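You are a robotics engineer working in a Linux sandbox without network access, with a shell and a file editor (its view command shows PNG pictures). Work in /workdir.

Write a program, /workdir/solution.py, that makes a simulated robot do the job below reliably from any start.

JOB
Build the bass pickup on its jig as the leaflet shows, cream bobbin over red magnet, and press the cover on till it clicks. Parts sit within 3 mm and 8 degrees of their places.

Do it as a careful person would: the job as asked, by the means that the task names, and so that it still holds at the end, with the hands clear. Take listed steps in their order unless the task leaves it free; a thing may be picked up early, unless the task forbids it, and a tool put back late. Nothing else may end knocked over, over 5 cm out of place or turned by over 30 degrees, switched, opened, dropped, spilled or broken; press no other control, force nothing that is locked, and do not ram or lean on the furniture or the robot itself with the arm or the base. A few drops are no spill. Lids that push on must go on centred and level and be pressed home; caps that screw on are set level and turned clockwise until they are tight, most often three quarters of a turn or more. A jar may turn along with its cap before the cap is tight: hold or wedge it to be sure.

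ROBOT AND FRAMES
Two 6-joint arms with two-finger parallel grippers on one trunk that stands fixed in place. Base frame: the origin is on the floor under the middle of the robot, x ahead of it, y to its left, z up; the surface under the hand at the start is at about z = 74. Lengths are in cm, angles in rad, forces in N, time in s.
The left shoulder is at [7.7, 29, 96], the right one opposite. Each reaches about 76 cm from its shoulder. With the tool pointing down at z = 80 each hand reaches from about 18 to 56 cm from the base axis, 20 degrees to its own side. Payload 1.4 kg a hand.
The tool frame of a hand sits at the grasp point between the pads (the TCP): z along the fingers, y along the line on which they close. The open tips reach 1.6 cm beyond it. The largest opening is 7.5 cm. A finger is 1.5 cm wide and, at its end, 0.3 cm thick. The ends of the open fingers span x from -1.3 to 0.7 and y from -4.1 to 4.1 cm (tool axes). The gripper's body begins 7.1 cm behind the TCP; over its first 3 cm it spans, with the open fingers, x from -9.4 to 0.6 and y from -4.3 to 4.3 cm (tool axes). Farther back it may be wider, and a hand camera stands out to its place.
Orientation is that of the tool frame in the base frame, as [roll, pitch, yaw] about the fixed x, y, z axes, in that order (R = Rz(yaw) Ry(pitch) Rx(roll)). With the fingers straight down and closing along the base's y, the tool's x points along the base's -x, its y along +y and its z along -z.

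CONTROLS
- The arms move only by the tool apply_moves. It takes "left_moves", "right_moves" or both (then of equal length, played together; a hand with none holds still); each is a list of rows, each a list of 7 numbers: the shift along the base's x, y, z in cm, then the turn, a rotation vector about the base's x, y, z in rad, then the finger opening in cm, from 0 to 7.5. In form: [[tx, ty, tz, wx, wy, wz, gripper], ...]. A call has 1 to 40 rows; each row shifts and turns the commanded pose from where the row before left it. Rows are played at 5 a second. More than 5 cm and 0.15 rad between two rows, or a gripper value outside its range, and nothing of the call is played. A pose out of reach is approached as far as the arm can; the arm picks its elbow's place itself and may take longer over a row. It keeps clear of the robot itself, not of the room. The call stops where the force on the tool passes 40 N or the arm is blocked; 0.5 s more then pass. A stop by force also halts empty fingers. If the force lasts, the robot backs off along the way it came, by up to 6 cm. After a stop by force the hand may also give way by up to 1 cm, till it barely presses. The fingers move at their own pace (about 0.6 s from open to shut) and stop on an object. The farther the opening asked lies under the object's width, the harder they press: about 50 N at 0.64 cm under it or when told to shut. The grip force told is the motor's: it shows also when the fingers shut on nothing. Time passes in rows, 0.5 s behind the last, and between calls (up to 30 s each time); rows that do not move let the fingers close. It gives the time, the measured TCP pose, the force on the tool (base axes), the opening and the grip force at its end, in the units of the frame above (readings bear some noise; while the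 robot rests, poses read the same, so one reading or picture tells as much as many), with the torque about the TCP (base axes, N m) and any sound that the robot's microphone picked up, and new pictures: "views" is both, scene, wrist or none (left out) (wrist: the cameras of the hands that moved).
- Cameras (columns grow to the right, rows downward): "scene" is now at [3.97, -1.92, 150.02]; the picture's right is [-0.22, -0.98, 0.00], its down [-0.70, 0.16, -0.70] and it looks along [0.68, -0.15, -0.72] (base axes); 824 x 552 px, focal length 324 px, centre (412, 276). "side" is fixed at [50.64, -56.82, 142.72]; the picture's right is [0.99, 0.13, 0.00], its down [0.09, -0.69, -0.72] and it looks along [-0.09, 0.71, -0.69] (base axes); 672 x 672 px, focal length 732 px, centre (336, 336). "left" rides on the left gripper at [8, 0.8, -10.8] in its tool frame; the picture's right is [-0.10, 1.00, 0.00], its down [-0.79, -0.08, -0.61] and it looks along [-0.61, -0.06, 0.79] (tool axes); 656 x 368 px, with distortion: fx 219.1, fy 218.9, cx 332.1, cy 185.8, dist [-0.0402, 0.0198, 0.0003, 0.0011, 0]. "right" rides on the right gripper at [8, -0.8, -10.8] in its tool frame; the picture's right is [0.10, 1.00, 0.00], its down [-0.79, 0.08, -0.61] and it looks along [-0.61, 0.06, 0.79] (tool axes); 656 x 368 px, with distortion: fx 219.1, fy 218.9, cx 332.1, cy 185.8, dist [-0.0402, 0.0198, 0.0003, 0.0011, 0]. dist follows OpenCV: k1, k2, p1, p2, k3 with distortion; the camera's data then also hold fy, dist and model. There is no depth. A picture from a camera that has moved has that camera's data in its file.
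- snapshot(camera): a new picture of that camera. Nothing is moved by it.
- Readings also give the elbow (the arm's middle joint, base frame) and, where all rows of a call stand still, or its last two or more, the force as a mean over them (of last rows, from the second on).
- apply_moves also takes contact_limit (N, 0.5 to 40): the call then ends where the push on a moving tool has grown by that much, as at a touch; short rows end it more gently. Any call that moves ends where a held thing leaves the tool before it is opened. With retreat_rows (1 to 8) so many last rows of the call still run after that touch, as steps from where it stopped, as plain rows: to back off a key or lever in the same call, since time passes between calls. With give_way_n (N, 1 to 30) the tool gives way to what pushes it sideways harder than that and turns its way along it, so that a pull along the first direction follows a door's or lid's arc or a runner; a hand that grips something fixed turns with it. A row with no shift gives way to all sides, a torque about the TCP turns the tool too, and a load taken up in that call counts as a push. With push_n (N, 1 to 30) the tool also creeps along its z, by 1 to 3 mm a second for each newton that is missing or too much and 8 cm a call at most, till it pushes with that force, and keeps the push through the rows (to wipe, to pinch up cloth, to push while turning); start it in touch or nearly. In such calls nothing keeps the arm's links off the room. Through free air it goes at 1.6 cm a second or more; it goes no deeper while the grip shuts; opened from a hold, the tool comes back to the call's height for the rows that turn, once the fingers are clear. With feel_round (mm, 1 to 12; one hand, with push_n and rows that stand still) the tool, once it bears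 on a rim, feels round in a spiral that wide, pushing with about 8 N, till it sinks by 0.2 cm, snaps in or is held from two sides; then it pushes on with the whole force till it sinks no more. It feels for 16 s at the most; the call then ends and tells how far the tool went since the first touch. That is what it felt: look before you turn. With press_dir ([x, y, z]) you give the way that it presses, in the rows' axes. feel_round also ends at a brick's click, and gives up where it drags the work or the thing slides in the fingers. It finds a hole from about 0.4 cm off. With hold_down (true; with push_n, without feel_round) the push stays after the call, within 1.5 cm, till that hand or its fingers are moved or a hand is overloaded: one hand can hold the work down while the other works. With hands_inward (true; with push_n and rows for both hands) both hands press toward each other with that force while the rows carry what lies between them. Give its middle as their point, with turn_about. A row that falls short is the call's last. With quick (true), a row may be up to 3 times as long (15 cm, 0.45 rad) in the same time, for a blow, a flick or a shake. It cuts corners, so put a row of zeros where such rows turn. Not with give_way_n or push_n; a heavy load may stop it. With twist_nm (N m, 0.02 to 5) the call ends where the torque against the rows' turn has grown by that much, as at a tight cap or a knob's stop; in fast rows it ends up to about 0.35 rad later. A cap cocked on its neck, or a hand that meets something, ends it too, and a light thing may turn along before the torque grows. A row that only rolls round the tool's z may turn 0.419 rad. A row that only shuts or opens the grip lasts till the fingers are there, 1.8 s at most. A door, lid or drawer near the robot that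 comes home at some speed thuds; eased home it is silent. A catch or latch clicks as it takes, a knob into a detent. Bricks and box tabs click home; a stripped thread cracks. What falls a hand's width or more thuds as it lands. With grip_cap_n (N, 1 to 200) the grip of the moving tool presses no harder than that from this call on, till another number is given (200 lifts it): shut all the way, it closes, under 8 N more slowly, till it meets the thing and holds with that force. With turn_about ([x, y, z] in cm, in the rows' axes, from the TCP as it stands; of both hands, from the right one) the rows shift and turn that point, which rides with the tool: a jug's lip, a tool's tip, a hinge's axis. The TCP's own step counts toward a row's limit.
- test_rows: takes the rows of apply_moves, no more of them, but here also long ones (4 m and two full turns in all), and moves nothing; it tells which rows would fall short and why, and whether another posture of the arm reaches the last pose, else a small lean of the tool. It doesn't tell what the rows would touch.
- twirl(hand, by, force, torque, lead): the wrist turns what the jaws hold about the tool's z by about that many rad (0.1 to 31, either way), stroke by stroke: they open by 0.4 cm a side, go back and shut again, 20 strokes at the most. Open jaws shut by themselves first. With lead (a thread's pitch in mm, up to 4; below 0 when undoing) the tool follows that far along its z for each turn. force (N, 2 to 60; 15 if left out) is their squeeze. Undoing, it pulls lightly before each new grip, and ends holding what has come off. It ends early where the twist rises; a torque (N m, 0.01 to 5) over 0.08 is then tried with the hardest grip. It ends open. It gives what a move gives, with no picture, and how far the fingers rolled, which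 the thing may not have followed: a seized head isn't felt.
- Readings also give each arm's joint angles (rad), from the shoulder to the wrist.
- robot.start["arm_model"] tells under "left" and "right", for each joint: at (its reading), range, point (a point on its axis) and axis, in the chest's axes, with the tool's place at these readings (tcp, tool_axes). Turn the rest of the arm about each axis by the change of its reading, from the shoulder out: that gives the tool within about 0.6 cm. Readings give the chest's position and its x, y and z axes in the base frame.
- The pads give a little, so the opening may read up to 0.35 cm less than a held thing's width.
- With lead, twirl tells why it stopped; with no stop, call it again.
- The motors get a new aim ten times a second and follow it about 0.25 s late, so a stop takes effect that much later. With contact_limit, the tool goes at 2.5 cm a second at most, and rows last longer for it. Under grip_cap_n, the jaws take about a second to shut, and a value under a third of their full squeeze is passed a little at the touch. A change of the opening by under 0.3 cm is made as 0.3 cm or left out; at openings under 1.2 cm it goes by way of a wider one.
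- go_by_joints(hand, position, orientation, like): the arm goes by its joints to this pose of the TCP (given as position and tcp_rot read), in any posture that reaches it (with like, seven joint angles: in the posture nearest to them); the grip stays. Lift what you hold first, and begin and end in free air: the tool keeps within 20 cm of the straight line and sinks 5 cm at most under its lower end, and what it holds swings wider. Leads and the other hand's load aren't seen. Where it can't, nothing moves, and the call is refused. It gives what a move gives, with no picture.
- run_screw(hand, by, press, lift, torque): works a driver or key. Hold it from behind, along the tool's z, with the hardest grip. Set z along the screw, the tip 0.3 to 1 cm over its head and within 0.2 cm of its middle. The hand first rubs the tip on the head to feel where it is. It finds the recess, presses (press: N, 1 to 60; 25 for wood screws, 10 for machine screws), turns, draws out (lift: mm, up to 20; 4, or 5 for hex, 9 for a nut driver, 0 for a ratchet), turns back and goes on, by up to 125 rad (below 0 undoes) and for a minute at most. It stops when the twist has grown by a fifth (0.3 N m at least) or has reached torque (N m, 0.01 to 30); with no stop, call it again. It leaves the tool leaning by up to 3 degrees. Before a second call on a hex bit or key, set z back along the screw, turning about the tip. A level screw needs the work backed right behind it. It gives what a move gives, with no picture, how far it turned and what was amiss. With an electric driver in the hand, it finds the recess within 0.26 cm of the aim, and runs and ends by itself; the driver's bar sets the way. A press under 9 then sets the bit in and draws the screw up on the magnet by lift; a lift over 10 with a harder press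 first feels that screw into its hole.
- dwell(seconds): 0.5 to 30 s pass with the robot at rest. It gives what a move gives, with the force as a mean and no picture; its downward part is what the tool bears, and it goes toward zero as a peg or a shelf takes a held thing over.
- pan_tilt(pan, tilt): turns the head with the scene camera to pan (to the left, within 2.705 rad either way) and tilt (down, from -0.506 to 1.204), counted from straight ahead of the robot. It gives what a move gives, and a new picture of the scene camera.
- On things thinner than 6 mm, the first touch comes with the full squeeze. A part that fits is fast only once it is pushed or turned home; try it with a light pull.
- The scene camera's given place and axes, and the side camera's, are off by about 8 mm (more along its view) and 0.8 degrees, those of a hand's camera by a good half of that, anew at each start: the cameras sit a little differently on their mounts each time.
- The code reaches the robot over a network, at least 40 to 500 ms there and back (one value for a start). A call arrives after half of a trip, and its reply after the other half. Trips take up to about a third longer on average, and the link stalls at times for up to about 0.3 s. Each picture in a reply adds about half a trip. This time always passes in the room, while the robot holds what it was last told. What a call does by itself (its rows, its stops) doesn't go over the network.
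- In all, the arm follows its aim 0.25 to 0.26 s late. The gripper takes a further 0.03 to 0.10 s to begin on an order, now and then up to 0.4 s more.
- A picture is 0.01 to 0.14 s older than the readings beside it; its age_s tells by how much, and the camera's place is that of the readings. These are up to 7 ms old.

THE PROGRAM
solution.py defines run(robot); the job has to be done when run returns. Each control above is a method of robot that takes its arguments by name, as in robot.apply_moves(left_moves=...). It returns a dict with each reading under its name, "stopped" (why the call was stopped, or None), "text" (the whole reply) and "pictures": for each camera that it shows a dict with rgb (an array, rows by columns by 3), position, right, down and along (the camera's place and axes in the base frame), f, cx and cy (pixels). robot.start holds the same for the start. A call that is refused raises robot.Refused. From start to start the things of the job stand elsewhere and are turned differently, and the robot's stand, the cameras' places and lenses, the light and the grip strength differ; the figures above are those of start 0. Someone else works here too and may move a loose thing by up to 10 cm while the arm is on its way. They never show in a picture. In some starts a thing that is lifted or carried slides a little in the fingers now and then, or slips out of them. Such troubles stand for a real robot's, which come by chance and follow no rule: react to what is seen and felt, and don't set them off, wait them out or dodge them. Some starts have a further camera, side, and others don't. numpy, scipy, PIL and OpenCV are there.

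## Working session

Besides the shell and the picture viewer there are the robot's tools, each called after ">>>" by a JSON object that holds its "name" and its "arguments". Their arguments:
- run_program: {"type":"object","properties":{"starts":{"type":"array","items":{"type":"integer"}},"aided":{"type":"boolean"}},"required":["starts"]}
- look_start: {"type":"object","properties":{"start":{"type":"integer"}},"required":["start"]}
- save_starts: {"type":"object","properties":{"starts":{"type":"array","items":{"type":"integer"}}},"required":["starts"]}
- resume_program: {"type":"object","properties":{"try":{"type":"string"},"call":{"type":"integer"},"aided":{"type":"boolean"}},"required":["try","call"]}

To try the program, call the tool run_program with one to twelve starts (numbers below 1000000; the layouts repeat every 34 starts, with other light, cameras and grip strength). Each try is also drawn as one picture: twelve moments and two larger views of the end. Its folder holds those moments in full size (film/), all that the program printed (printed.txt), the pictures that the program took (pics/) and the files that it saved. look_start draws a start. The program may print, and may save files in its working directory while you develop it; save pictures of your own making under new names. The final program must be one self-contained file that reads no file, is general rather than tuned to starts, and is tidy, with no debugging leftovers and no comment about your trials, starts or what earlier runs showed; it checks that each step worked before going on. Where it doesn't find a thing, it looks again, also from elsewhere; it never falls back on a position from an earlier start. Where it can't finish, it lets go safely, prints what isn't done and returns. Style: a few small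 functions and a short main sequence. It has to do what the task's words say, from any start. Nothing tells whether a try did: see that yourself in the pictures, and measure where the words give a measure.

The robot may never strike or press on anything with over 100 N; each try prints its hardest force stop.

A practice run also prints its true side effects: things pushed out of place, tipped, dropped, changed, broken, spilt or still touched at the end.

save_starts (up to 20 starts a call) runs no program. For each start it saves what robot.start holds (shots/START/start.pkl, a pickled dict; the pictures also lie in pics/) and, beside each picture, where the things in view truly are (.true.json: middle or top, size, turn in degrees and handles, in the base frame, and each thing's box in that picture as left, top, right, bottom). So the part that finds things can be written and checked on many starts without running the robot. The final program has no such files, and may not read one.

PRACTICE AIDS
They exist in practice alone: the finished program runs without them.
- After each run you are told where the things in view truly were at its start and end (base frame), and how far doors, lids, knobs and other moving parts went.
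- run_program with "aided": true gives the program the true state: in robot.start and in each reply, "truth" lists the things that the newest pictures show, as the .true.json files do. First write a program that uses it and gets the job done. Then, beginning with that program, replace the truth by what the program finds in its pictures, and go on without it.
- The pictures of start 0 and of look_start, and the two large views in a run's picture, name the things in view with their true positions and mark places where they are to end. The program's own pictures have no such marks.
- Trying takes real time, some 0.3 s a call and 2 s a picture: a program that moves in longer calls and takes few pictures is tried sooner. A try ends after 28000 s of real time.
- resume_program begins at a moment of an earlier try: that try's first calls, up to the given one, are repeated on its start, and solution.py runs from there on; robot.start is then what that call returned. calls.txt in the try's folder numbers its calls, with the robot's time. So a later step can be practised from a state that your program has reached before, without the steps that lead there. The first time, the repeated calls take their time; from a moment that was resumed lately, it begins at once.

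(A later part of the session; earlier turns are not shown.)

```bash
cd /workdir && cat src/a_geom.py src/b_vision.py
```

```text
"""Builds a bass pickup on its jig with two soft-jointed arms.

The parts are found by colour and measured by fitting their edges in the hand
cameras' pictures. Every grasp and every placing is checked, and tried again
where it has failed. Lengths are in cm; poses are 4 x 4 matrices.
"""
from collections import namedtuple
from contextlib import suppress
from itertools import islice, product

import cv2
import numpy as np
from numpy.linalg import inv, norm
from scipy.spatial import ConvexHull
from scipy.spatial.transform import Rotation

TABLE = 74.0
UP = np.array([0.0, 0.0, 1.0])
RNG = np.random.default_rng(0)


# ---------------------------------------------------------------- geometry

def first(items):
    return items[0]


def unit(v):
    return v / np.maximum(norm(v, axis=-1, keepdims=True), 1e-12)


def pose(place=(0, 0, 0), turn=(0, 0, 0)):
    """A pose from a place and a rotation matrix or vector."""
    turn = np.array(turn, float)
    T = np.eye(4)
    T[:3, :3] = turn if turn.ndim == 2 else cv2.Rodrigues(turn)[0]
    T[:3, 3] = place
    return T


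def spin(axis, degrees):
    return pose(turn=np.eye(3)[axis] * np.radians(degrees))


def level(x, y, z, yaw):
    return pose((x, y, z)) @ spin(2, yaw)


def heading(T):
    return np.degrees(np.arctan2(T[1, 0], T[0, 0]))


def apply(T, points):
    return np.asarray(points) @ T[:3, :3].T + T[:3, 3]


def nudge(T, step):
    """T shifted by step[:3] and turned by step[3:] about its own origin."""
    moved = pose(turn=step[3:]) @ T
    moved[:3, 3] = T[:3, 3] + step[:3]
    return moved


def gap(A, B):
    """The step that nudges A onto B."""
    turn = Rotation.from_matrix(B[:3, :3] @ A[:3, :3].T).as_rotvec()
    return np.r_[B[:3, 3] - A[:3, 3], turn]


def tilt(T):
    return np.degrees(np.arccos(np.clip(T[2, 2], -1, 1)))


def raised(T, height):
    return pose((0, 0, height)) @ T


def doubt(*sd):
    """A pose covariance from three deviations in cm and three in degrees."""
    return np.diag(np.r_[sd[:3], np.radians(sd[3:])] ** 2)


# ------------------------------------------------------------------ shapes
# An edge sample is a row: point, direction, the normals of the two faces that
# meet there, and a radius where it stands for the side of a rod.

def line(a, b, count, face=UP, other=None, radius=0.0):
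    a, b = np.array(a, float), np.array(b, float)
    along = np.linspace(0, 1, count + 2)[1:-1]
    rest = np.r_[unit(b - a), face, face if other is None else other, radius]
    return np.c_[a + np.outer(along, b - a), np.tile(rest, (count, 1))]


def arc(x, y, z, radius, count, start=0.0, span=360.0, face=UP):
    angle = np.radians(start + span * (np.arange(count) + 0.5) / count)
    out = np.c_[np.cos(angle), np.sin(angle), 0 * angle]
    return np.c_[radius * out + (x, y, z), np.cross(UP, out), 0 * out + face, out, 0 * angle]


def outline(length, width, z, radius=0.0, y=0.0, face=UP, pitch=0.4):
    """The rim of a face that is a rounded rectangle."""
    rows = []
    for k, (sx, sy) in enumerate([(1, 1), (-1, 1), (-1, -1), (1, -1)]):
        corner = np.array([sx * (length / 2 - radius), y + sy * (width / 2 - radius), z])
        out = spin(2, 90 * k)[:3, 0]
        run = (length if k % 2 else width) - 2 * radius
        end = corner + radius * out
        rows.append(line(end - run * np.cross(UP, out), end, round(run / pitch), face, out))
        if radius:
            rows.append(arc(*corner, radius, round(5 * radius), 90 * k, 90, face))
    return np.vstack(rows)


def rod(x, y, z0, z1, radius, count):
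    return np.vstack([line((x, y, z0), (x, y, z1), count, radius=s * radius) for s in (1, -1)])


def carried(T, edges):
    return np.c_[apply(T, edges[:, :3]), (edges[:, 3:12].reshape(-1, 3) @ T[:3, :3].T).reshape(-1, 9), edges[:, 12]]


def block(length, width, z0, z1, x=0.0, y=0.0):
    return np.array(list(product((x - length / 2, x + length / 2), (y - width / 2, y + width / 2), (z0, z1))))


def bar_edges(size, counts):
    rows = []
    for axis, sa, sb in product(range(3), (1, -1), (1, -1)):
        along, a, b = np.roll(np.eye(3), -axis, 0)
        middle, half = (sa * a + sb * b) * size / 2, along * size / 2
        rows.append(line(middle - half, middle + half, counts[axis], sa * a, sb * b))
    return np.vstack(rows)


def frame_points(*size):
    return bar_edges(np.array(size), [2 + int(side / 0.4) for side in size])[:, :3]


def plate_edges():
    rows = []
    for sx, sy in product((1, -1), repeat=2):
        rim = np.array([(0, 2.5, 0), (4.66, 2.5, 0), (4.66, 0.81, 0), (5.5, 0.51, 0), (5.73, 0, 0)]) * (sx, sy, 1)
        for a, b, count in zip(rim, rim[1:], (11, 5, 2, 1)):
            out = sx * sy * unit(np.cross(UP, b - a))
            rows += [line(a + 0.125 * UP, b + 0.125 * UP, count), line(a - 0.125 * UP, b - 0.125 * UP, count, out)]
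        rows += [rod(3.9 * sx, 1.1 * sy, 0.2, 1.25, 0.15, 3), arc(5.2 * sx, 0, 0.125, 0.23, 4, 90 - 90 * sy, 180)]
    return np.vstack(rows)


def finger_edges(opening):
    rows = []
    for s in (1, -1):
        path = np.array([(-3.333, 0, -2.5), (-0.709, 0, 1.315), (0.706, 0, 1.315), (0.706, 0.234, 1.315),
                         (0.706, 0.708, -1.355), (0.706, 2.2, -4.916)])
        path[:, 1] = s * (path[:, 1] + opening / 2)
        rows += [line(a, b, n, (1, 0, 0)) for a, b, n in zip(path, path[1:], (16, 0, 1, 10, 16))]
    return np.vstack(rows)


def finger_hulls(opening):
    cuts = [(1.32, -0.71, 0.24), (-1.36, -2.55, 0.71), (-4.9, -4.6, 2.2), (-7.0, -6.0, 2.8)]
    return [np.array([(x, s * (opening / 2 + y), z) for z, back, thick in pair
                      for x, y in ((0.71, 0), (0.71, thick), (back, 0), (back, 0.2))])
            for s in (1, -1) for pair in (cuts[:2], cuts[1:])]


def finger_points(opening):
    return np.vstack([np.linspace(hull[i], hull[j], 12) for hull in finger_hulls(opening)
                      for i, j in ((0, 4), (1, 5), (2, 6), (0, 2), (1, 3))])


POLE_X = 1.95 * np.array([-1.5, -0.5, 0.5, 1.5])
GRIPPER_BODY = block(10.1, 11.0, -11.0, -6.9, x=-4.35)
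HAND_BULK = np.vstack([frame_points(10, width, height)[::2] - (4.4, 0, back)
                       for width, height, back in ((8.6, 3, 8.6), (11, 4, 12.1), (8, 13, 20.6))])
CAMERA_BULK = frame_points(4.2, 4.2, 2.3)[::2] - (0, 0, 1.15)
SIZES = dict(jig=(15, 9.6, 2.0), tray=(14, 7, 1.15), rest=(3.5, 2.0, 0.3), plate=(9.3, 5.0, 0.25),
             magnet=(7.2, 1.2, 0.6), bobbin=(8.6, 2.1, 1.2), cover=(9.15, 4.83, 2.1), pole=(0.95, 0.95, 1.8))
BOXES = dict(plate=[block(9.3, 5, -0.125, 0.125), block(8.1, 2.5, 0, 1.5)],
             rest=[block(0.95, 5.9, -0.15, 0.75, x=x) for x in (2.2, -2.2)],
             amplifier=[block(14.2, 32, 0, 5.8, x=-7.1), block(6, 28, 0, 11.8, x=-3.5),
                        block(7, 29.4, 0, 17.5, x=-10.2)])
EDGES = dict(
    jig=[outline(15, 9.6, 1, 0.5, pitch=0.5)]
    + [e for s in (1, -1) for e in (outline(3.4, 1.29, 1, y=3.72 * s), arc(-6.6 * s, 3.6 * s, 1, 0.35, 8),
                                    rod(5.2 * s, 0, 1.1, 1.8, 0.195, 3))],
    tray=[outline(14, 7, 0.575, 0.4, pitch=0.5)],
    rest=[line((x, -2.9, 0.75), (x, 2.9, 0.75), 14) for x in (2.68, 1.72, -1.72, -2.68)]
    + [line((-1.7, y, 0.15), (1.7, y, 0.15), 8) for y in (1, -1)],
    plate=[plate_edges()],
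    magnet=[bar_edges(np.array([7.16, 1.165, 0.57]), (14, 8, 3))],
    bobbin=[outline(8.6, 2.11, 0.6, 0.85), outline(8.6, 2.11, 0.48, 0.85, face=-UP)]
    + [arc(x, 0, 0.6, 0.485, 12) for x in POLE_X] + [arc(x, 0, 0.6, 0.17, 6) for x in (3.9, -3.9)],
    cover=[outline(9.15, 4.83, 1.05, 0.77), outline(9.15, 4.83, -1.05, 0.77, face=-UP)]
    + [arc(x, y, 1.05, 0.527, 10) for x, y in product(POLE_X, (1.1, -1.1))],
    pole=[rod(0, 0, -0.85, 0.85, 0.475, 6), arc(0, 0, 0.895, 0.445, 18), arc(0, 0, -0.88, 0.455, 16, face=-UP)])


# ------------------------------------------------------------------ vision

# Colour against the bench's wood: brightness, red over green, green over blue.
COLOURS = dict(jig=(0.5, -0.24, -0.13), tray=(0.0, -0.6, -0.7), rest=(0.2, -0.3, -0.02), plate=(-0.05, -0.12, 0.41),
               red=(-0.35, 0.72, -0.33), blue=(-0.2, -0.6, -0.92), cream=(0.68, -0.35, -0.38),
               black=(-0.55, -0.24, -0.4), cover=(-0.8, -0.28, -0.41), amplifier=(-0.55, 0.36, -0.36))
HUES = dict(red=((0, 1, -0.8), 0.4), blue=((0, -0.5, -1), 0.7))  # the plane that parts a magnet's colour from the rest
TINT = np.array([[1 / 3, 1, 0], [1 / 3, -1, 1], [1 / 3, 0, -1]])
FAINT = dict(pole=0.22, cover=0.27)  # the least match of things whose edges show poorly
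CELL = 0.2
Fit = namedtuple("Fit", "match seen pose cov")  # match: the share of the seen samples that lie on picture edges


class Thing:
    """Something on the bench. While a hand holds it, its pose is in that hand's frame."""

    def __init__(self, name, kind):
        self.name, self.kind, self.size = name, kind, np.array(SIZES[kind], float)
        self.label = name if name == kind else f"{name} {kind}"
        self.edges, self.hull = np.vstack(EDGES[kind]), block(*self.size[:2], -self.size[2] / 2, self.size[2] / 2)
        self.boxes = BOXES.get(kind, [self.hull])
        self.pose, self.holder, self.match = np.eye(4), None, 0.0
        self.base = self.offset = None  # the thing on which it belongs, and its pose on that
        self.fixed = self.taken = False  # whether it serves as a landmark, and whether a hand has had it
        self.before = None  # a pole's pose in the tray, with sights of the bench at that time
        self.taken_at, self.missed = None, []  # the poses of the tool at the last grasp, and at those that have failed

    def seats(self):
        """Its place in the pickup, either way round."""
        return [self.base.pose @ self.offset @ spin(2, turn) for turn in (0, 180)]

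    def misfit(self):
        """The step from its seat to where it is, and how far each of its corners is from its place."""
        T = self.holder.pose @ self.pose if self.holder else self.pose
        seat = max(self.seats(), key=lambda S: S[:3, 0] @ T[:3, 0])
        if self.kind == "pole":
            seat = level(*seat[:3, 3], heading(T))
        return gap(seat, T), apply(inv(seat) @ T, self.hull) - self.hull


class View:
    """One picture with its lens, and the camera's pose as the robot reads it."""

    def __init__(self, shot):
        self.focal = np.array([shot["f"], shot.get("fy", shot["f"])])
        self.centre = np.array([shot["cx"], shot["cy"]])
        self.lens = np.array(shot.get("dist", [0] * 5), float)
        axes = np.array([shot["right"], shot["down"], shot["along"]]).T
        self.pose = pose(shot["position"], Rotation.from_matrix(axes).as_matrix())
        self.image = cv2.GaussianBlur(np.asarray(shot["rgb"], np.float32), (0, 0), 0.6)
        self.oriented = None  # whether it has shown where the hand is; None till that is tried
        every = np.log(self.image[::3, ::3].reshape(-1, 3) + 8) @ TINT
        wood = (abs(every[:, 1] - 0.43) < 0.17) & (abs(every[:, 2] - 0.58) < 0.27) & (every[:, 0] > 4.2)
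        self.wood = np.median(every[wood], 0) if wood.sum() > 200 else (4.85, 0.42, 0.58)

    def project(self, points):
        x, y = (points[:, :2] / np.maximum(points[:, 2:], 0.5)).T
        k1, k2, p1, p2 = self.lens[:4]
        r = np.minimum(x * x + y * y, 5)
        k = 1 + k1 * r + k2 * r * r
        bent = np.c_[x * k + 2 * p1 * x * y + p2 * (r + 2 * x * x), y * k + 2 * p2 * x * y + p1 * (r + 2 * y * y)]
        return bent * self.focal + self.centre

    def inside(self, pixels):
        return ((pixels > 3) & (pixels < np.array(self.image.shape[1::-1]) - 4)).all(-1)

    def sample(self, pixels):
        return cv2.remap(self.image, pixels.astype(np.float32), None, cv2.INTER_CUBIC, borderMode=cv2.BORDER_REPLICATE)

    def tints(self, pixels):
        """Colours at these pixels, relative to the wood in the picture."""
        return np.log(np.maximum(self.sample(pixels), 0) + 8) @ TINT - self.wood


def hidden(points, hull):
    """Which of these points, in the camera's frame, lie behind the convex hull."""
    planes = ConvexHull(hull).equations
    rate = points @ planes[:, :3].T
    depth = -planes[:, 3] / np.where(abs(rate) < 1e-9, 1e-9, rate)
    enter, leave = np.where(rate < 0, depth, -9).max(1), np.where(rate >= 0, depth, 9).min(1)
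    return (enter < leave) & (enter < 0.99) & (leave > 0)


def likeness(tints, name):
    colour = np.array(COLOURS[name])
    leeway = np.r_[0.25 if colour[0] > 0.4 else 0.45, np.full(2, 0.06 + 0.22 * norm(colour[1:]))]
    return np.exp(-0.5 * (((tints - colour) / leeway) ** 2).sum(-1))


def level_grid(middle, reach):
    ticks = np.arange(-reach, reach, CELL)
    return np.stack(np.meshgrid(ticks, ticks, [0], indexing="ij"), -1)[:, :, 0] + middle


def grid_tints(view, frame, grid, hulls):
    """The colours at the points of a grid, and which of them the view shows."""
    points = apply(frame, grid.reshape(-1, 3))
    pixels = view.project(points)
    seen = view.inside(pixels) & (points[:, 2] > 2)
    for hull in hulls:
        seen[seen] = ~hidden(points[seen], hull)
    return view.tints(pixels.reshape(len(grid), -1, 2)), seen.reshape(len(grid), -1)


def colour_map(view, camera, name, middle, reach, hulls=()):
    """A level grid about middle, and how much each of its cells has the named colour."""
    grid = level_grid(middle, reach)
    tints, seen = grid_tints(view, inv(camera), grid, hulls)
    return grid, np.where(seen, np.minimum(2 * likeness(tints, name), 1), 0.3).astype(np.float32)


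def differences(grid, old, new):
    """How well a small patch, in which two lists of like sights differ, fits each point of the grid."""
    total = count = 0
    for pair in zip(old, new):
        (was, shown), (now, seen) = (grid_tints(view, frame, grid, hulls) for view, frame, hulls in pair)
        leeway = 0.2 * cv2.morphologyEx(was, cv2.MORPH_GRADIENT, np.ones((3, 3)))
        total += np.minimum(norm(np.maximum(abs(now - was) - leeway, 0), axis=-1), 0.3) * (shown & seen)
        count += shown & seen
    narrow, wide = (cv2.GaussianBlur(total / (count + 0.7), (0, 0), radius / CELL) for radius in (0.4, 1.5))
    return narrow - wide


def find(view, camera, thing, middle, reach, hulls=()):
    """The best level pose of a thing by colour and outline, near middle, and its score."""
    rise = 0 if thing.kind in ("magnet", "cover") else thing.size[2] / 2
    grid, alike = colour_map(view, camera, thing.name, middle + rise * UP, reach + 6, hulls)
    away = norm(grid[..., :2] - middle[:2], axis=-1)
    handicap = np.where(away > reach, 9, 0.1 * away / reach)
    half = int(thing.size[0] / 2 / CELL) + 12
    u, v = np.mgrid[-half:half + 1, -half:half + 1] * CELL
    best = (-9, None)
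    for yaw in np.arange(0, 180, 3):
        c, s = np.cos(np.radians(yaw)), np.sin(np.radians(yaw))
        beyond = np.maximum(abs(c * u + s * v) - thing.size[0] / 2, abs(c * v - s * u) - thing.size[1] / 2)
        core = np.clip(0.5 - beyond / CELL, 0, 1)
        ring = np.clip(0.5 - (beyond - 0.9) / CELL, 0, 1) - core
        score = cv2.filter2D(alike, -1, core / core.sum() - ring / ring.sum()) - handicap
        at = np.unravel_index(score.argmax(), score.shape)
        if score[at] > best[0]:
            best = (score[at], level(*grid[at][:2], middle[2], yaw))
    return best[1], best[0]


def trace(view, edges, T):
    """Camera points, pixels and picture normals of edge samples, and which face the camera."""
    points, along = apply(T, edges[:, :3]), edges[:, 3:6] @ T[:3, :3].T
    points = points + edges[:, 12:] * unit(np.cross(along, points))
    pixels = view.project(points)
    run = view.project(points + 0.01 * along) - pixels
    sight = unit(points) @ T[:3, :3]
    facing = np.minimum((edges[:, 6:9] * sight).sum(1), (edges[:, 9:12] * sight).sum(1)) < -0.12
    facing = np.where(edges[:, 12] != 0, norm(np.cross(edges[:, 3:6], sight), axis=1) > 0.4, facing)
    return points, pixels, unit(np.c_[run[:, 1], -run[:, 0]]), facing & (points[:, 2] > 2) & view.inside(pixels)


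def silhouette(edges, T):
    """Those of a bar's edges that bound it as seen from the camera."""
    sight = unit(apply(T, edges[:, :3])) @ T[:3, :3]
    bounding = ((edges[:, 6:9] * sight).sum(1) < 0) != ((edges[:, 9:12] * sight).sum(1) < 0)
    return np.c_[edges[:, :6], -sight, -sight, edges[:, 12]][bounding]


def edge_peaks(view, pixels, normals, radius, hue):
    """Offsets and weights of the four strongest picture edges along each normal; with a hue, of those that bound it."""
    steps = np.arange(-radius - 1.5, radius + 1.6, 0.5)
    path = pixels[:, None] + steps[None, :, None] * normals[:, None]
    side = 0.8 * np.c_[-normals[:, 1], normals[:, 0]][:, None]
    one, two = view.sample(path + side), view.sample(path - side)
    slope = norm((one + two)[:, 2:] - (one + two)[:, :-2], axis=2) / 2
    strength = np.maximum(slope - 0.5 * norm(one - two, axis=2)[:, 1:-1], 0)[:, 1:-1]
    a, b, c = slope[:, :-2], slope[:, 1:-1], slope[:, 2:]
    weight = ((b > a) & (b >= c)) * strength ** 1.5 / (strength ** 1.5 + 40)
    if hue:
        sides = [view.tints(path[:, 2:-2] + s * normals[:, None]) for s in (2, -2)]
        own = [np.clip((tints @ hue[0] - hue[1]) * 3 + 0.5, 0, 1) for tints in sides]
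        weight = np.sqrt(weight) * abs(own[0] - own[1])
    offset = steps[2:-2] + 0.25 * np.clip((a - c) / np.minimum(a - 2 * b + c, -1e-6), -1, 1)
    top = np.argsort(-weight, 1)[:, :4]
    return np.take_along_axis(offset, top, 1), np.take_along_axis(weight, top, 1)


def align(slopes, offsets, weights, prior, home, starts, widths):
    """From many starts, the step that lays most samples on picture edges."""
    steps = starts
    for width in widths:
        near = weights * np.exp(-0.5 * ((offsets - (steps @ slopes.T)[..., None]) / width) ** 2)
        share = near / (near.sum(2, keepdims=True) + 0.25) / (width + 0.15) ** 2
        info = (slopes.T * share.sum(2)[:, None]) @ slopes + prior
        steps = np.linalg.solve(info, ((share * offsets).sum(2) @ slopes + prior @ home)[..., None])[..., 0]
    match = (weights * np.exp(-0.5 * ((offsets - (steps @ slopes.T)[..., None]) / 0.7) ** 2)).max(2)
    best = (match.sum(1) - 0.25 * (((steps - home) @ prior) * (steps - home)).sum(1)).argmax()
    return steps[best], inv(info[best]), match[best]


def linearise(view, edges, place, T):
    """Pixels and normals of the seen edge samples, and how the pixels move with the pose."""
    _, pixels, normals, seen = trace(view, edges, place(T))
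    moves = np.stack([trace(view, edges, place(nudge(T, d)))[1] - pixels for d in 1e-5 * np.eye(6)], -1) / 1e-5
    return pixels[seen], normals[seen], moves[seen]


def fit(shots, start, cov, hue=None):
    """Move a pose within its covariance till the edges fit the pictures.

    A shot is a view, the edges that it may show, and the function that takes the pose to the edges' pose
    before the camera.
    """
    x, spread = np.zeros(6), cov + 1e-9 * np.eye(6)
    prior = inv(spread)
    for scale, tries, widths in ((1, 80, (3, 3, 2, 2, 1.4, 1, 0.8)), (0.35, 30, (1.5, 1.2, 1, 0.8, 0.7)),
                                 (0, 1, (0.9, 0.7, 0.6, 0.5)), (0, 1, (0.6, 0.5, 0.5))):
        starts = scale * RNG.standard_normal((tries, 6)) @ np.linalg.cholesky(spread).T
        starts[0] = 0
        clues = []
        for shot in shots:
            pixels, normals, moves = linearise(*shot, nudge(start, x))
            if len(pixels) >= 8:
                slopes = np.einsum("ni,nid->nd", normals, moves)
                radius = np.clip(2.5 * (starts @ slopes.T).std(), 3, 16)
                clues.append((slopes, *edge_peaks(shot[0], pixels, normals, radius, hue)))
        if not clues:
            return Fit(0.0, 0, start, cov)
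        step, result, match = align(*map(np.vstack, zip(*clues)), prior, -x, starts, widths)
        x = x + step
    return Fit(match.mean(), len(match), nudge(start, x), result)


def visible(thing, T, hulls):
    """The edges of a thing, at pose T before the camera, that the hulls do not hide."""
    edges = silhouette(thing.edges, T) if thing.name in HUES else thing.edges
    return edges[~np.any([hidden(apply(T, edges[:, :3]), hull) for hull in hulls], 0)]


def measure(thing, sights, *options):
    """Find the thing's pose. An option is a pose, its covariance, and by how much its match must beat the others'."""
    fits = [fit([(view, visible(thing, frame @ T, hulls), frame.__matmul__) for view, frame, hulls in sights],
                T, cov, hue=HUES.get(thing.name)) for T, cov, _ in options]
    most, power = max(found.seen for found in fits) + 1, 0.2 if thing.kind == "pole" else 0.5
    scores = [found.match * (found.seen / most) ** power - option[2] for found, option in zip(fits, options)]
    best = fits[np.argmax(scores)]
    thing.match, shows = best.match, best.match > FAINT.get(thing.kind, 0.33)
    if shows:
        thing.pose = best.pose
    return shows
```

```bash
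cd /workdir && cat dev/hook.py && cat sm.sh && cat dev/ed.py && grep -n "cream" runs/034_start123/trace.txt | head -80
```

```text
# ---- development hooks
import pickle, time, sys, copy, builtins
np.set_printoptions(precision=2, suppress=True, linewidth=200)
TRACE = open("trace.txt", "w", buffering=1)
DEG = np.array([1, 1, 1, 57.3, 57.3, 57.3])
CALLS = [0, 0.0]
NPIC = dict(left=0, right=0, scene=0)
def say(*a): builtins.print(f"[{CALLS[0]} {CALLS[1]:.0f}s]", *a, file=TRACE)
def print(*a): say("PRINT", *a); builtins.print(*a)
class Spy:
    def __init__(s, r): s.r = r; s.start = r.start; s.Refused = r.Refused; s.truth = {}
    def __getattr__(s, n):
        def f(**k):
            o = getattr(s.r, n)(**k); CALLS[0] += 1; CALLS[1] = o.get("time", CALLS[1])
            odd = [l for l in o["text"].split("\n") if "reach" in l or not l.startswith(("time:", "left", "right", "chest", "head pan", "stops so far"))]
            if o["stopped"] or odd: say("  !", n, o["stopped"], " | ".join(odd)[:400])
            for c in o.get("pictures") or {}: NPIC[c] = NPIC.get(c, 0) + 1
            if "truth" in o and o.get("pictures"): pickle.dump((CALLS[0], o["truth"]), open("truth.pkl", "ab"))
            return o
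        return f
def off(part):
    T = part.holder.pose @ part.pose if part.holder else part.pose
    return gap(max(part.seats(), key=lambda S: S[:3, 0] @ T[:3, 0]), T) * DEG
def snap(b, hand):
    return dict(eye=hand.eye, opening=hand.opening, bias=hand.bias, bias_cov=hand.bias_cov, q=hand.q, sag=hand.sag,
                things=[(t.name, t.kind, t.pose, t.holder and t.holder.side, t.fixed) for t in b.things])
_fit, LAST = fit, []
def fit(*a, **k): r = _fit(*a, **k); LAST.append(r); return r
_orient, NOTE = Bench.orient, [""]
def orient(b, hand):
    before, h0 = snap(b, hand), hand.pose; LAST.clear()
    r = _orient(b, hand)
    NOTE[0] = f"[{' '.join(f'{f.match:.2f}/{f.seen}' for f in LAST)} dh {norm(gap(h0, hand.pose)[:3]):.2f}]"
    pickle.dump(dict(call=CALLS[0], side=hand.side, pic=NPIC[hand.side], thing=0, before=before, after=snap(b, hand)), open("fits.pkl", "ab"))
    if CALLS[0] < 16 and not b.parts[0].fixed: say("  cal", hand.side, NOTE[0], hand.bias[:6] * 1e3, hand.bias[6:])
    return r
_sight, CUR = Bench.sight, [None, None]
def sight(b, hand, thing): CUR[:] = b, hand; return _sight(b, hand, thing)
_measure = measure
def measure(thing, sights, *options):
    b, hand = CUR
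    before, p0 = snap(b, hand), thing.pose; LAST.clear()
    r = _measure(thing, sights, *options)
    pickle.dump(dict(call=CALLS[0], side=hand.side, pic=NPIC[hand.side], thing=b.things.index(thing), before=before, after=snap(b, hand), n=len(sights)), open("fits.pkl", "ab"))
    if (thing.fixed or thing.kind == "rest") and r: return r
    if thing.holder and thing.match > 0.45 and norm(gap(p0, thing.pose)[:3]) < 0.04 and norm(gap(p0, thing.pose)[3:]) < 0.02: return r
    near = thing.base is not None and thing.base.fixed and norm(off(thing)[:2]) < 1 and not thing.holder
    d = gap(p0, thing.pose) * DEG
    M = [f.match for f in LAST]
    say(f"  {hand.side[0]} {thing.name}{'*' if thing.holder else ''} {thing.match:.2f}#{M.index(thing.match)}{f'({M[0]:.2f})' if M.index(thing.match) else ''} {NOTE[0]} d {norm(d[:3]):.2f}/{norm(d[3:]):.1f}",
        f"OFF{off(thing).round(2)}" if near else "" if thing.holder else f"at{thing.pose[:3, 3]} {heading(thing.pose):.0f} {tilt(thing.pose):.0f}")
    NOTE[0] = ""
    return r
_sink, _settle = Hand.sink, Hand.settle
HELD, RES = [None], []
def settle(H, target, *a, **k):
    _settle(H, target, *a, **k); g = gap(target, H.pose); RES.append(f"{norm(g[:2]):.2f}/{g[2]:.2f}")
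    pickle.dump(dict(call=CALLS[0], side=H.side, g=g, q=H.q, sag=H.sag, way=H.way, cmd=H.command), open("settle.pkl", "ab"))
def sink(H, depth, force, **k):
    b = CUR[0]; part = next((t for t in b.parts if t.holder is H), None)
    o = part and off(part)
    _sink(H, depth, force, **k)
    if k.get("look"): LANDED[:] = [(part, o)]
LANDED = []
def orient2(b, hand):
    r = orient(b, hand)
    if LANDED:
        part, o = LANDED.pop()
        say(f"  LAND {NOTE[0]} {' '.join(RES[-4:])} from {o[:3].round(2)} to {off(part).round(2)} F{hand.reply[hand.side + '_wrist_force'][2]}"); NOTE[0] = ""; RES.clear()
    return r
Hand.sink, Hand.settle = sink, settle
_release = release
def release(hand, part):
    p0 = hand.pose; R = []; pl = hand.play
    def play(*a, **k): pl(*a, **k); R.append(gap(p0, hand.pose)[:3])
    hand.play = play
    try: _release(hand, part)
    finally: del hand.play
    say("  release", *R, "sag", (hand.sag * 1e3).round())
Bench.sight, Bench.orient = sight, orient2
def traced(name, show=lambda r, *a: r):
    f = globals()[name]
    def g(*a, **k):
        try: r = f(*a, **k)
        except Mishap as e: say(name, "MISHAP", e); raise
        except Exception:
            import traceback; say("Error", traceback.format_exc()); raise
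        say(name, next((x.name for x in a if isinstance(x, Thing)), ""), show(r, *a))
        return r
    globals()[name] = g
def showplan(r, b, part, *a):
    H, g, direct = r
    if H is None: return None
    T = part.pose @ g
    return f"{H.side} {direct} tilt {180 - tilt(T):.0f} yaw {np.degrees(np.arctan2(-T[0, 1], T[1, 1])):.0f} at {apply(g, CORNER)} q {np.degrees(H.joints(T)[0]).round()}"
traced("plan", showplan)
traced("pick", lambda r, b, part: f"open {part.holder.opening} corner {apply(inv(part.pose), CORNER)}")
traced("put_aside"); traced("install", lambda *a: True)
traced("press", lambda r, b, *a: (any(h.clicked for h in b.hands), RELAXED[-1]))
RELAXED, _relax = [None], Hand.relax
def relax(H): RELAXED.append((H.side[0], H.reply[H.side + "_wrist_force"][2], round(float(H.lead()), 1))); _relax(H)
Hand.relax = relax
_survey = Bench.survey
def survey(b, pole):
    r = _survey(b, pole); pickle.dump(dict(call=CALLS[0], pole=b.poles.index(pole), n=len(r)), open("survey.pkl", "ab")); return r
Bench.survey = survey
_run = run
def run(robot):
    t0 = time.process_time()
    try: _run(Spy(robot))
    except Exception:
        import traceback; say(traceback.format_exc()); raise
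    finally: say("END cpu", round(time.process_time() - t0), "pics", NPIC)
#!/bin/bash
# summary of a run: per start the events that matter
for d in runs/$1_start*; do echo "== $d $(grep END $d/trace.txt | cut -c1-40)"
awk '/LAND/{n++} /\] pick [a-z]* open/{p++} /\] install [a-z]* (True|False)/{printf "%s%s(%d,%d) ", substr($4,1,3), ($5=="True"?"":"-FAIL"), p, n; n=0; p=0} /\] press /{printf "press%s%s%s%s ", $5,$6,$7,$8} END{print ""}' $d/trace.txt
grep -E "PRINT|heard|Error|DROPPED" $d/trace.txt | cut -c1-130 | head -${2:-8}; done
A,B,C,D,E=['src/'+n for n in('a_geom.py','b_vision.py','c_arm.py','d_job.py','e_work.py')]
def sub(f,a,b):
    s=open(f).read();assert s.count(a)==1,(f,a,s.count(a));open(f,'w').write(s.replace(a,b))
def between(f,a,b,new):
    s=open(f).read();i=s.index(a);j=s.index(b,i) if b else len(s);open(f,'w').write(s[:i]+new+s[j:])
55:[126 354s]   r cream 0.88#12(0.89) [0.75/325 dh 0.09] d 0.12/1.3 at[44.38  2.5  74.66] 103 0
56:[126 354s] plan cream right True tilt 30 yaw 103 at [0.   0.   0.18] q [ 37.  51.  80.  33.  65. -66.]
57:[127 359s]   r cream 0.86#0 [0.70/218 dh 0.22] d 0.12/0.1 at[44.41  2.39 74.72] 103 0
58:[129 363s]   r cream 0.85#0 [0.64/234 dh 0.13] d 0.02/0.1 at[44.42  2.39 74.7 ] 103 0
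59:[132 371s] pick cream open 1.98 corner [-0.05 -0.01  0.15]
70:[173 496s] put_aside cream None
71:[176 502s]   r cream 0.87#12(0.87) [0.75/295 dh 0.14] d 0.09/0.4 at[40.24  0.42 74.63] 90 0
72:[176 502s] plan cream right True tilt 30 yaw 90 at [0.   0.   0.18] q [ 38.  40. 102.  15.  69. -51.]
73:[177 506s]   r cream 0.87#0 [0.65/268 dh 0.15] d 0.09/0.1 at[40.26  0.35 74.67] 90 0
74:[179 511s]   r cream 0.85#0 [0.66/262 dh 0.10] d 0.03/0.1 at[40.28  0.33 74.65] 90 0
75:[186 531s] pick cream open 1.98 corner [ 0.04 -0.01  0.1 ]
80:[243 715s] put_aside cream None
81:[246 721s]   r cream 0.85#12(0.86) [0.74/311 dh 0.15] d 0.06/0.2 at[40.35  0.32 74.62] 90 0
82:[246 721s] plan cream right True tilt 30 yaw 90 at [0.   0.   0.18] q [ 38.  40. 102.  15.  69. -50.]
83:[247 725s]   r cream 0.87#0 [0.66/263 dh 0.15] d 0.07/0.1 at[40.36  0.26 74.65] 90 0
84:[249 730s]   r cream 0.86#0 [0.63/260 dh 0.11] d 0.05/0.1 at[40.38  0.22 74.65] 90 0
85:[252 737s]   r cream* 0.76#0 [0.65/265 dh 0.09] d 0.06/0.4 
86:[252 737s] pick cream open 1.98 corner [ 0.02 -0.01  0.19]
88:[307 915s] put_aside cream None
89:[310 921s]   r cream 0.87#12(0.87) [0.72/268 dh 0.17] d 0.06/0.3 at[40.05  0.65 74.6 ] 90 0
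90:[310 921s] plan cream right True tilt 30 yaw 90 at [0.   0.   0.18] q [ 39.  40. 102.  14.  70. -49.]
91:[311 925s]   r cream 0.88#0 [0.65/248 dh 0.12] d 0.08/0.1 at[40.07  0.58 74.63] 90 0
92:[313 930s]   r cream 0.86#0 [0.62/246 dh 0.12] d 0.02/0.1 at[40.08  0.56 74.63] 90 0
93:[320 950s] pick cream open 1.98 corner [ 0.19 -0.01  0.13]
95:[379 1141s] put_aside cream None
96:[382 1146s]   r cream 0.87#12(0.88) [0.73/240 dh 0.08] d 0.09/0.1 at[39.55  0.76 74.58] 90 0
97:[382 1146s] plan cream right True tilt 30 yaw 90 at [0.   0.   0.18] q [ 39.  39. 103.  14.  70. -49.]
98:[383 1151s]   r cream 0.87#0 [0.66/210 dh 0.19] d 0.06/0.1 at[39.58  0.71 74.61] 90 0
99:[385 1155s]   r cream 0.85#0 [0.65/212 dh 0.14] d 0.04/0.1 at[39.61  0.71 74.59] 90 0
101:[391 1174s] PRINT cream bobbin: the hand does not get where it should; trying again
102:[395 1183s]   r cream 0.88#12(0.88) [0.72/244 dh 0.13] d 0.07/0.2 at[39.46  0.75 74.57] 90 0
103:[395 1183s] plan cream left True tilt 35 yaw -90 at [0.   0.   0.18] q [ 36.  39. 106.   8.  60. -48.]
104:[398 1194s]   l cream 0.88#0 [0.73/315 dh 0.10] d 0.07/0.4 at[39.51  0.79 74.6 ] 90 0
105:[400 1199s]   l cream 0.86#0 [0.72/244 dh 0.27] d 0.05/0.1 at[39.56  0.79 74.59] 90 0
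106:[403 1206s] pick cream open 1.98 corner [-0.03  0.    0.14]
109:[417 1244s]   l cream 0.82#6(0.82) [0.76/348 dh 0.21] d 0.19/0.2 OFF[ 0.01  0.02  0.01 -0.06 -0.01 -0.05]
110:[417 1244s] install cream True
```

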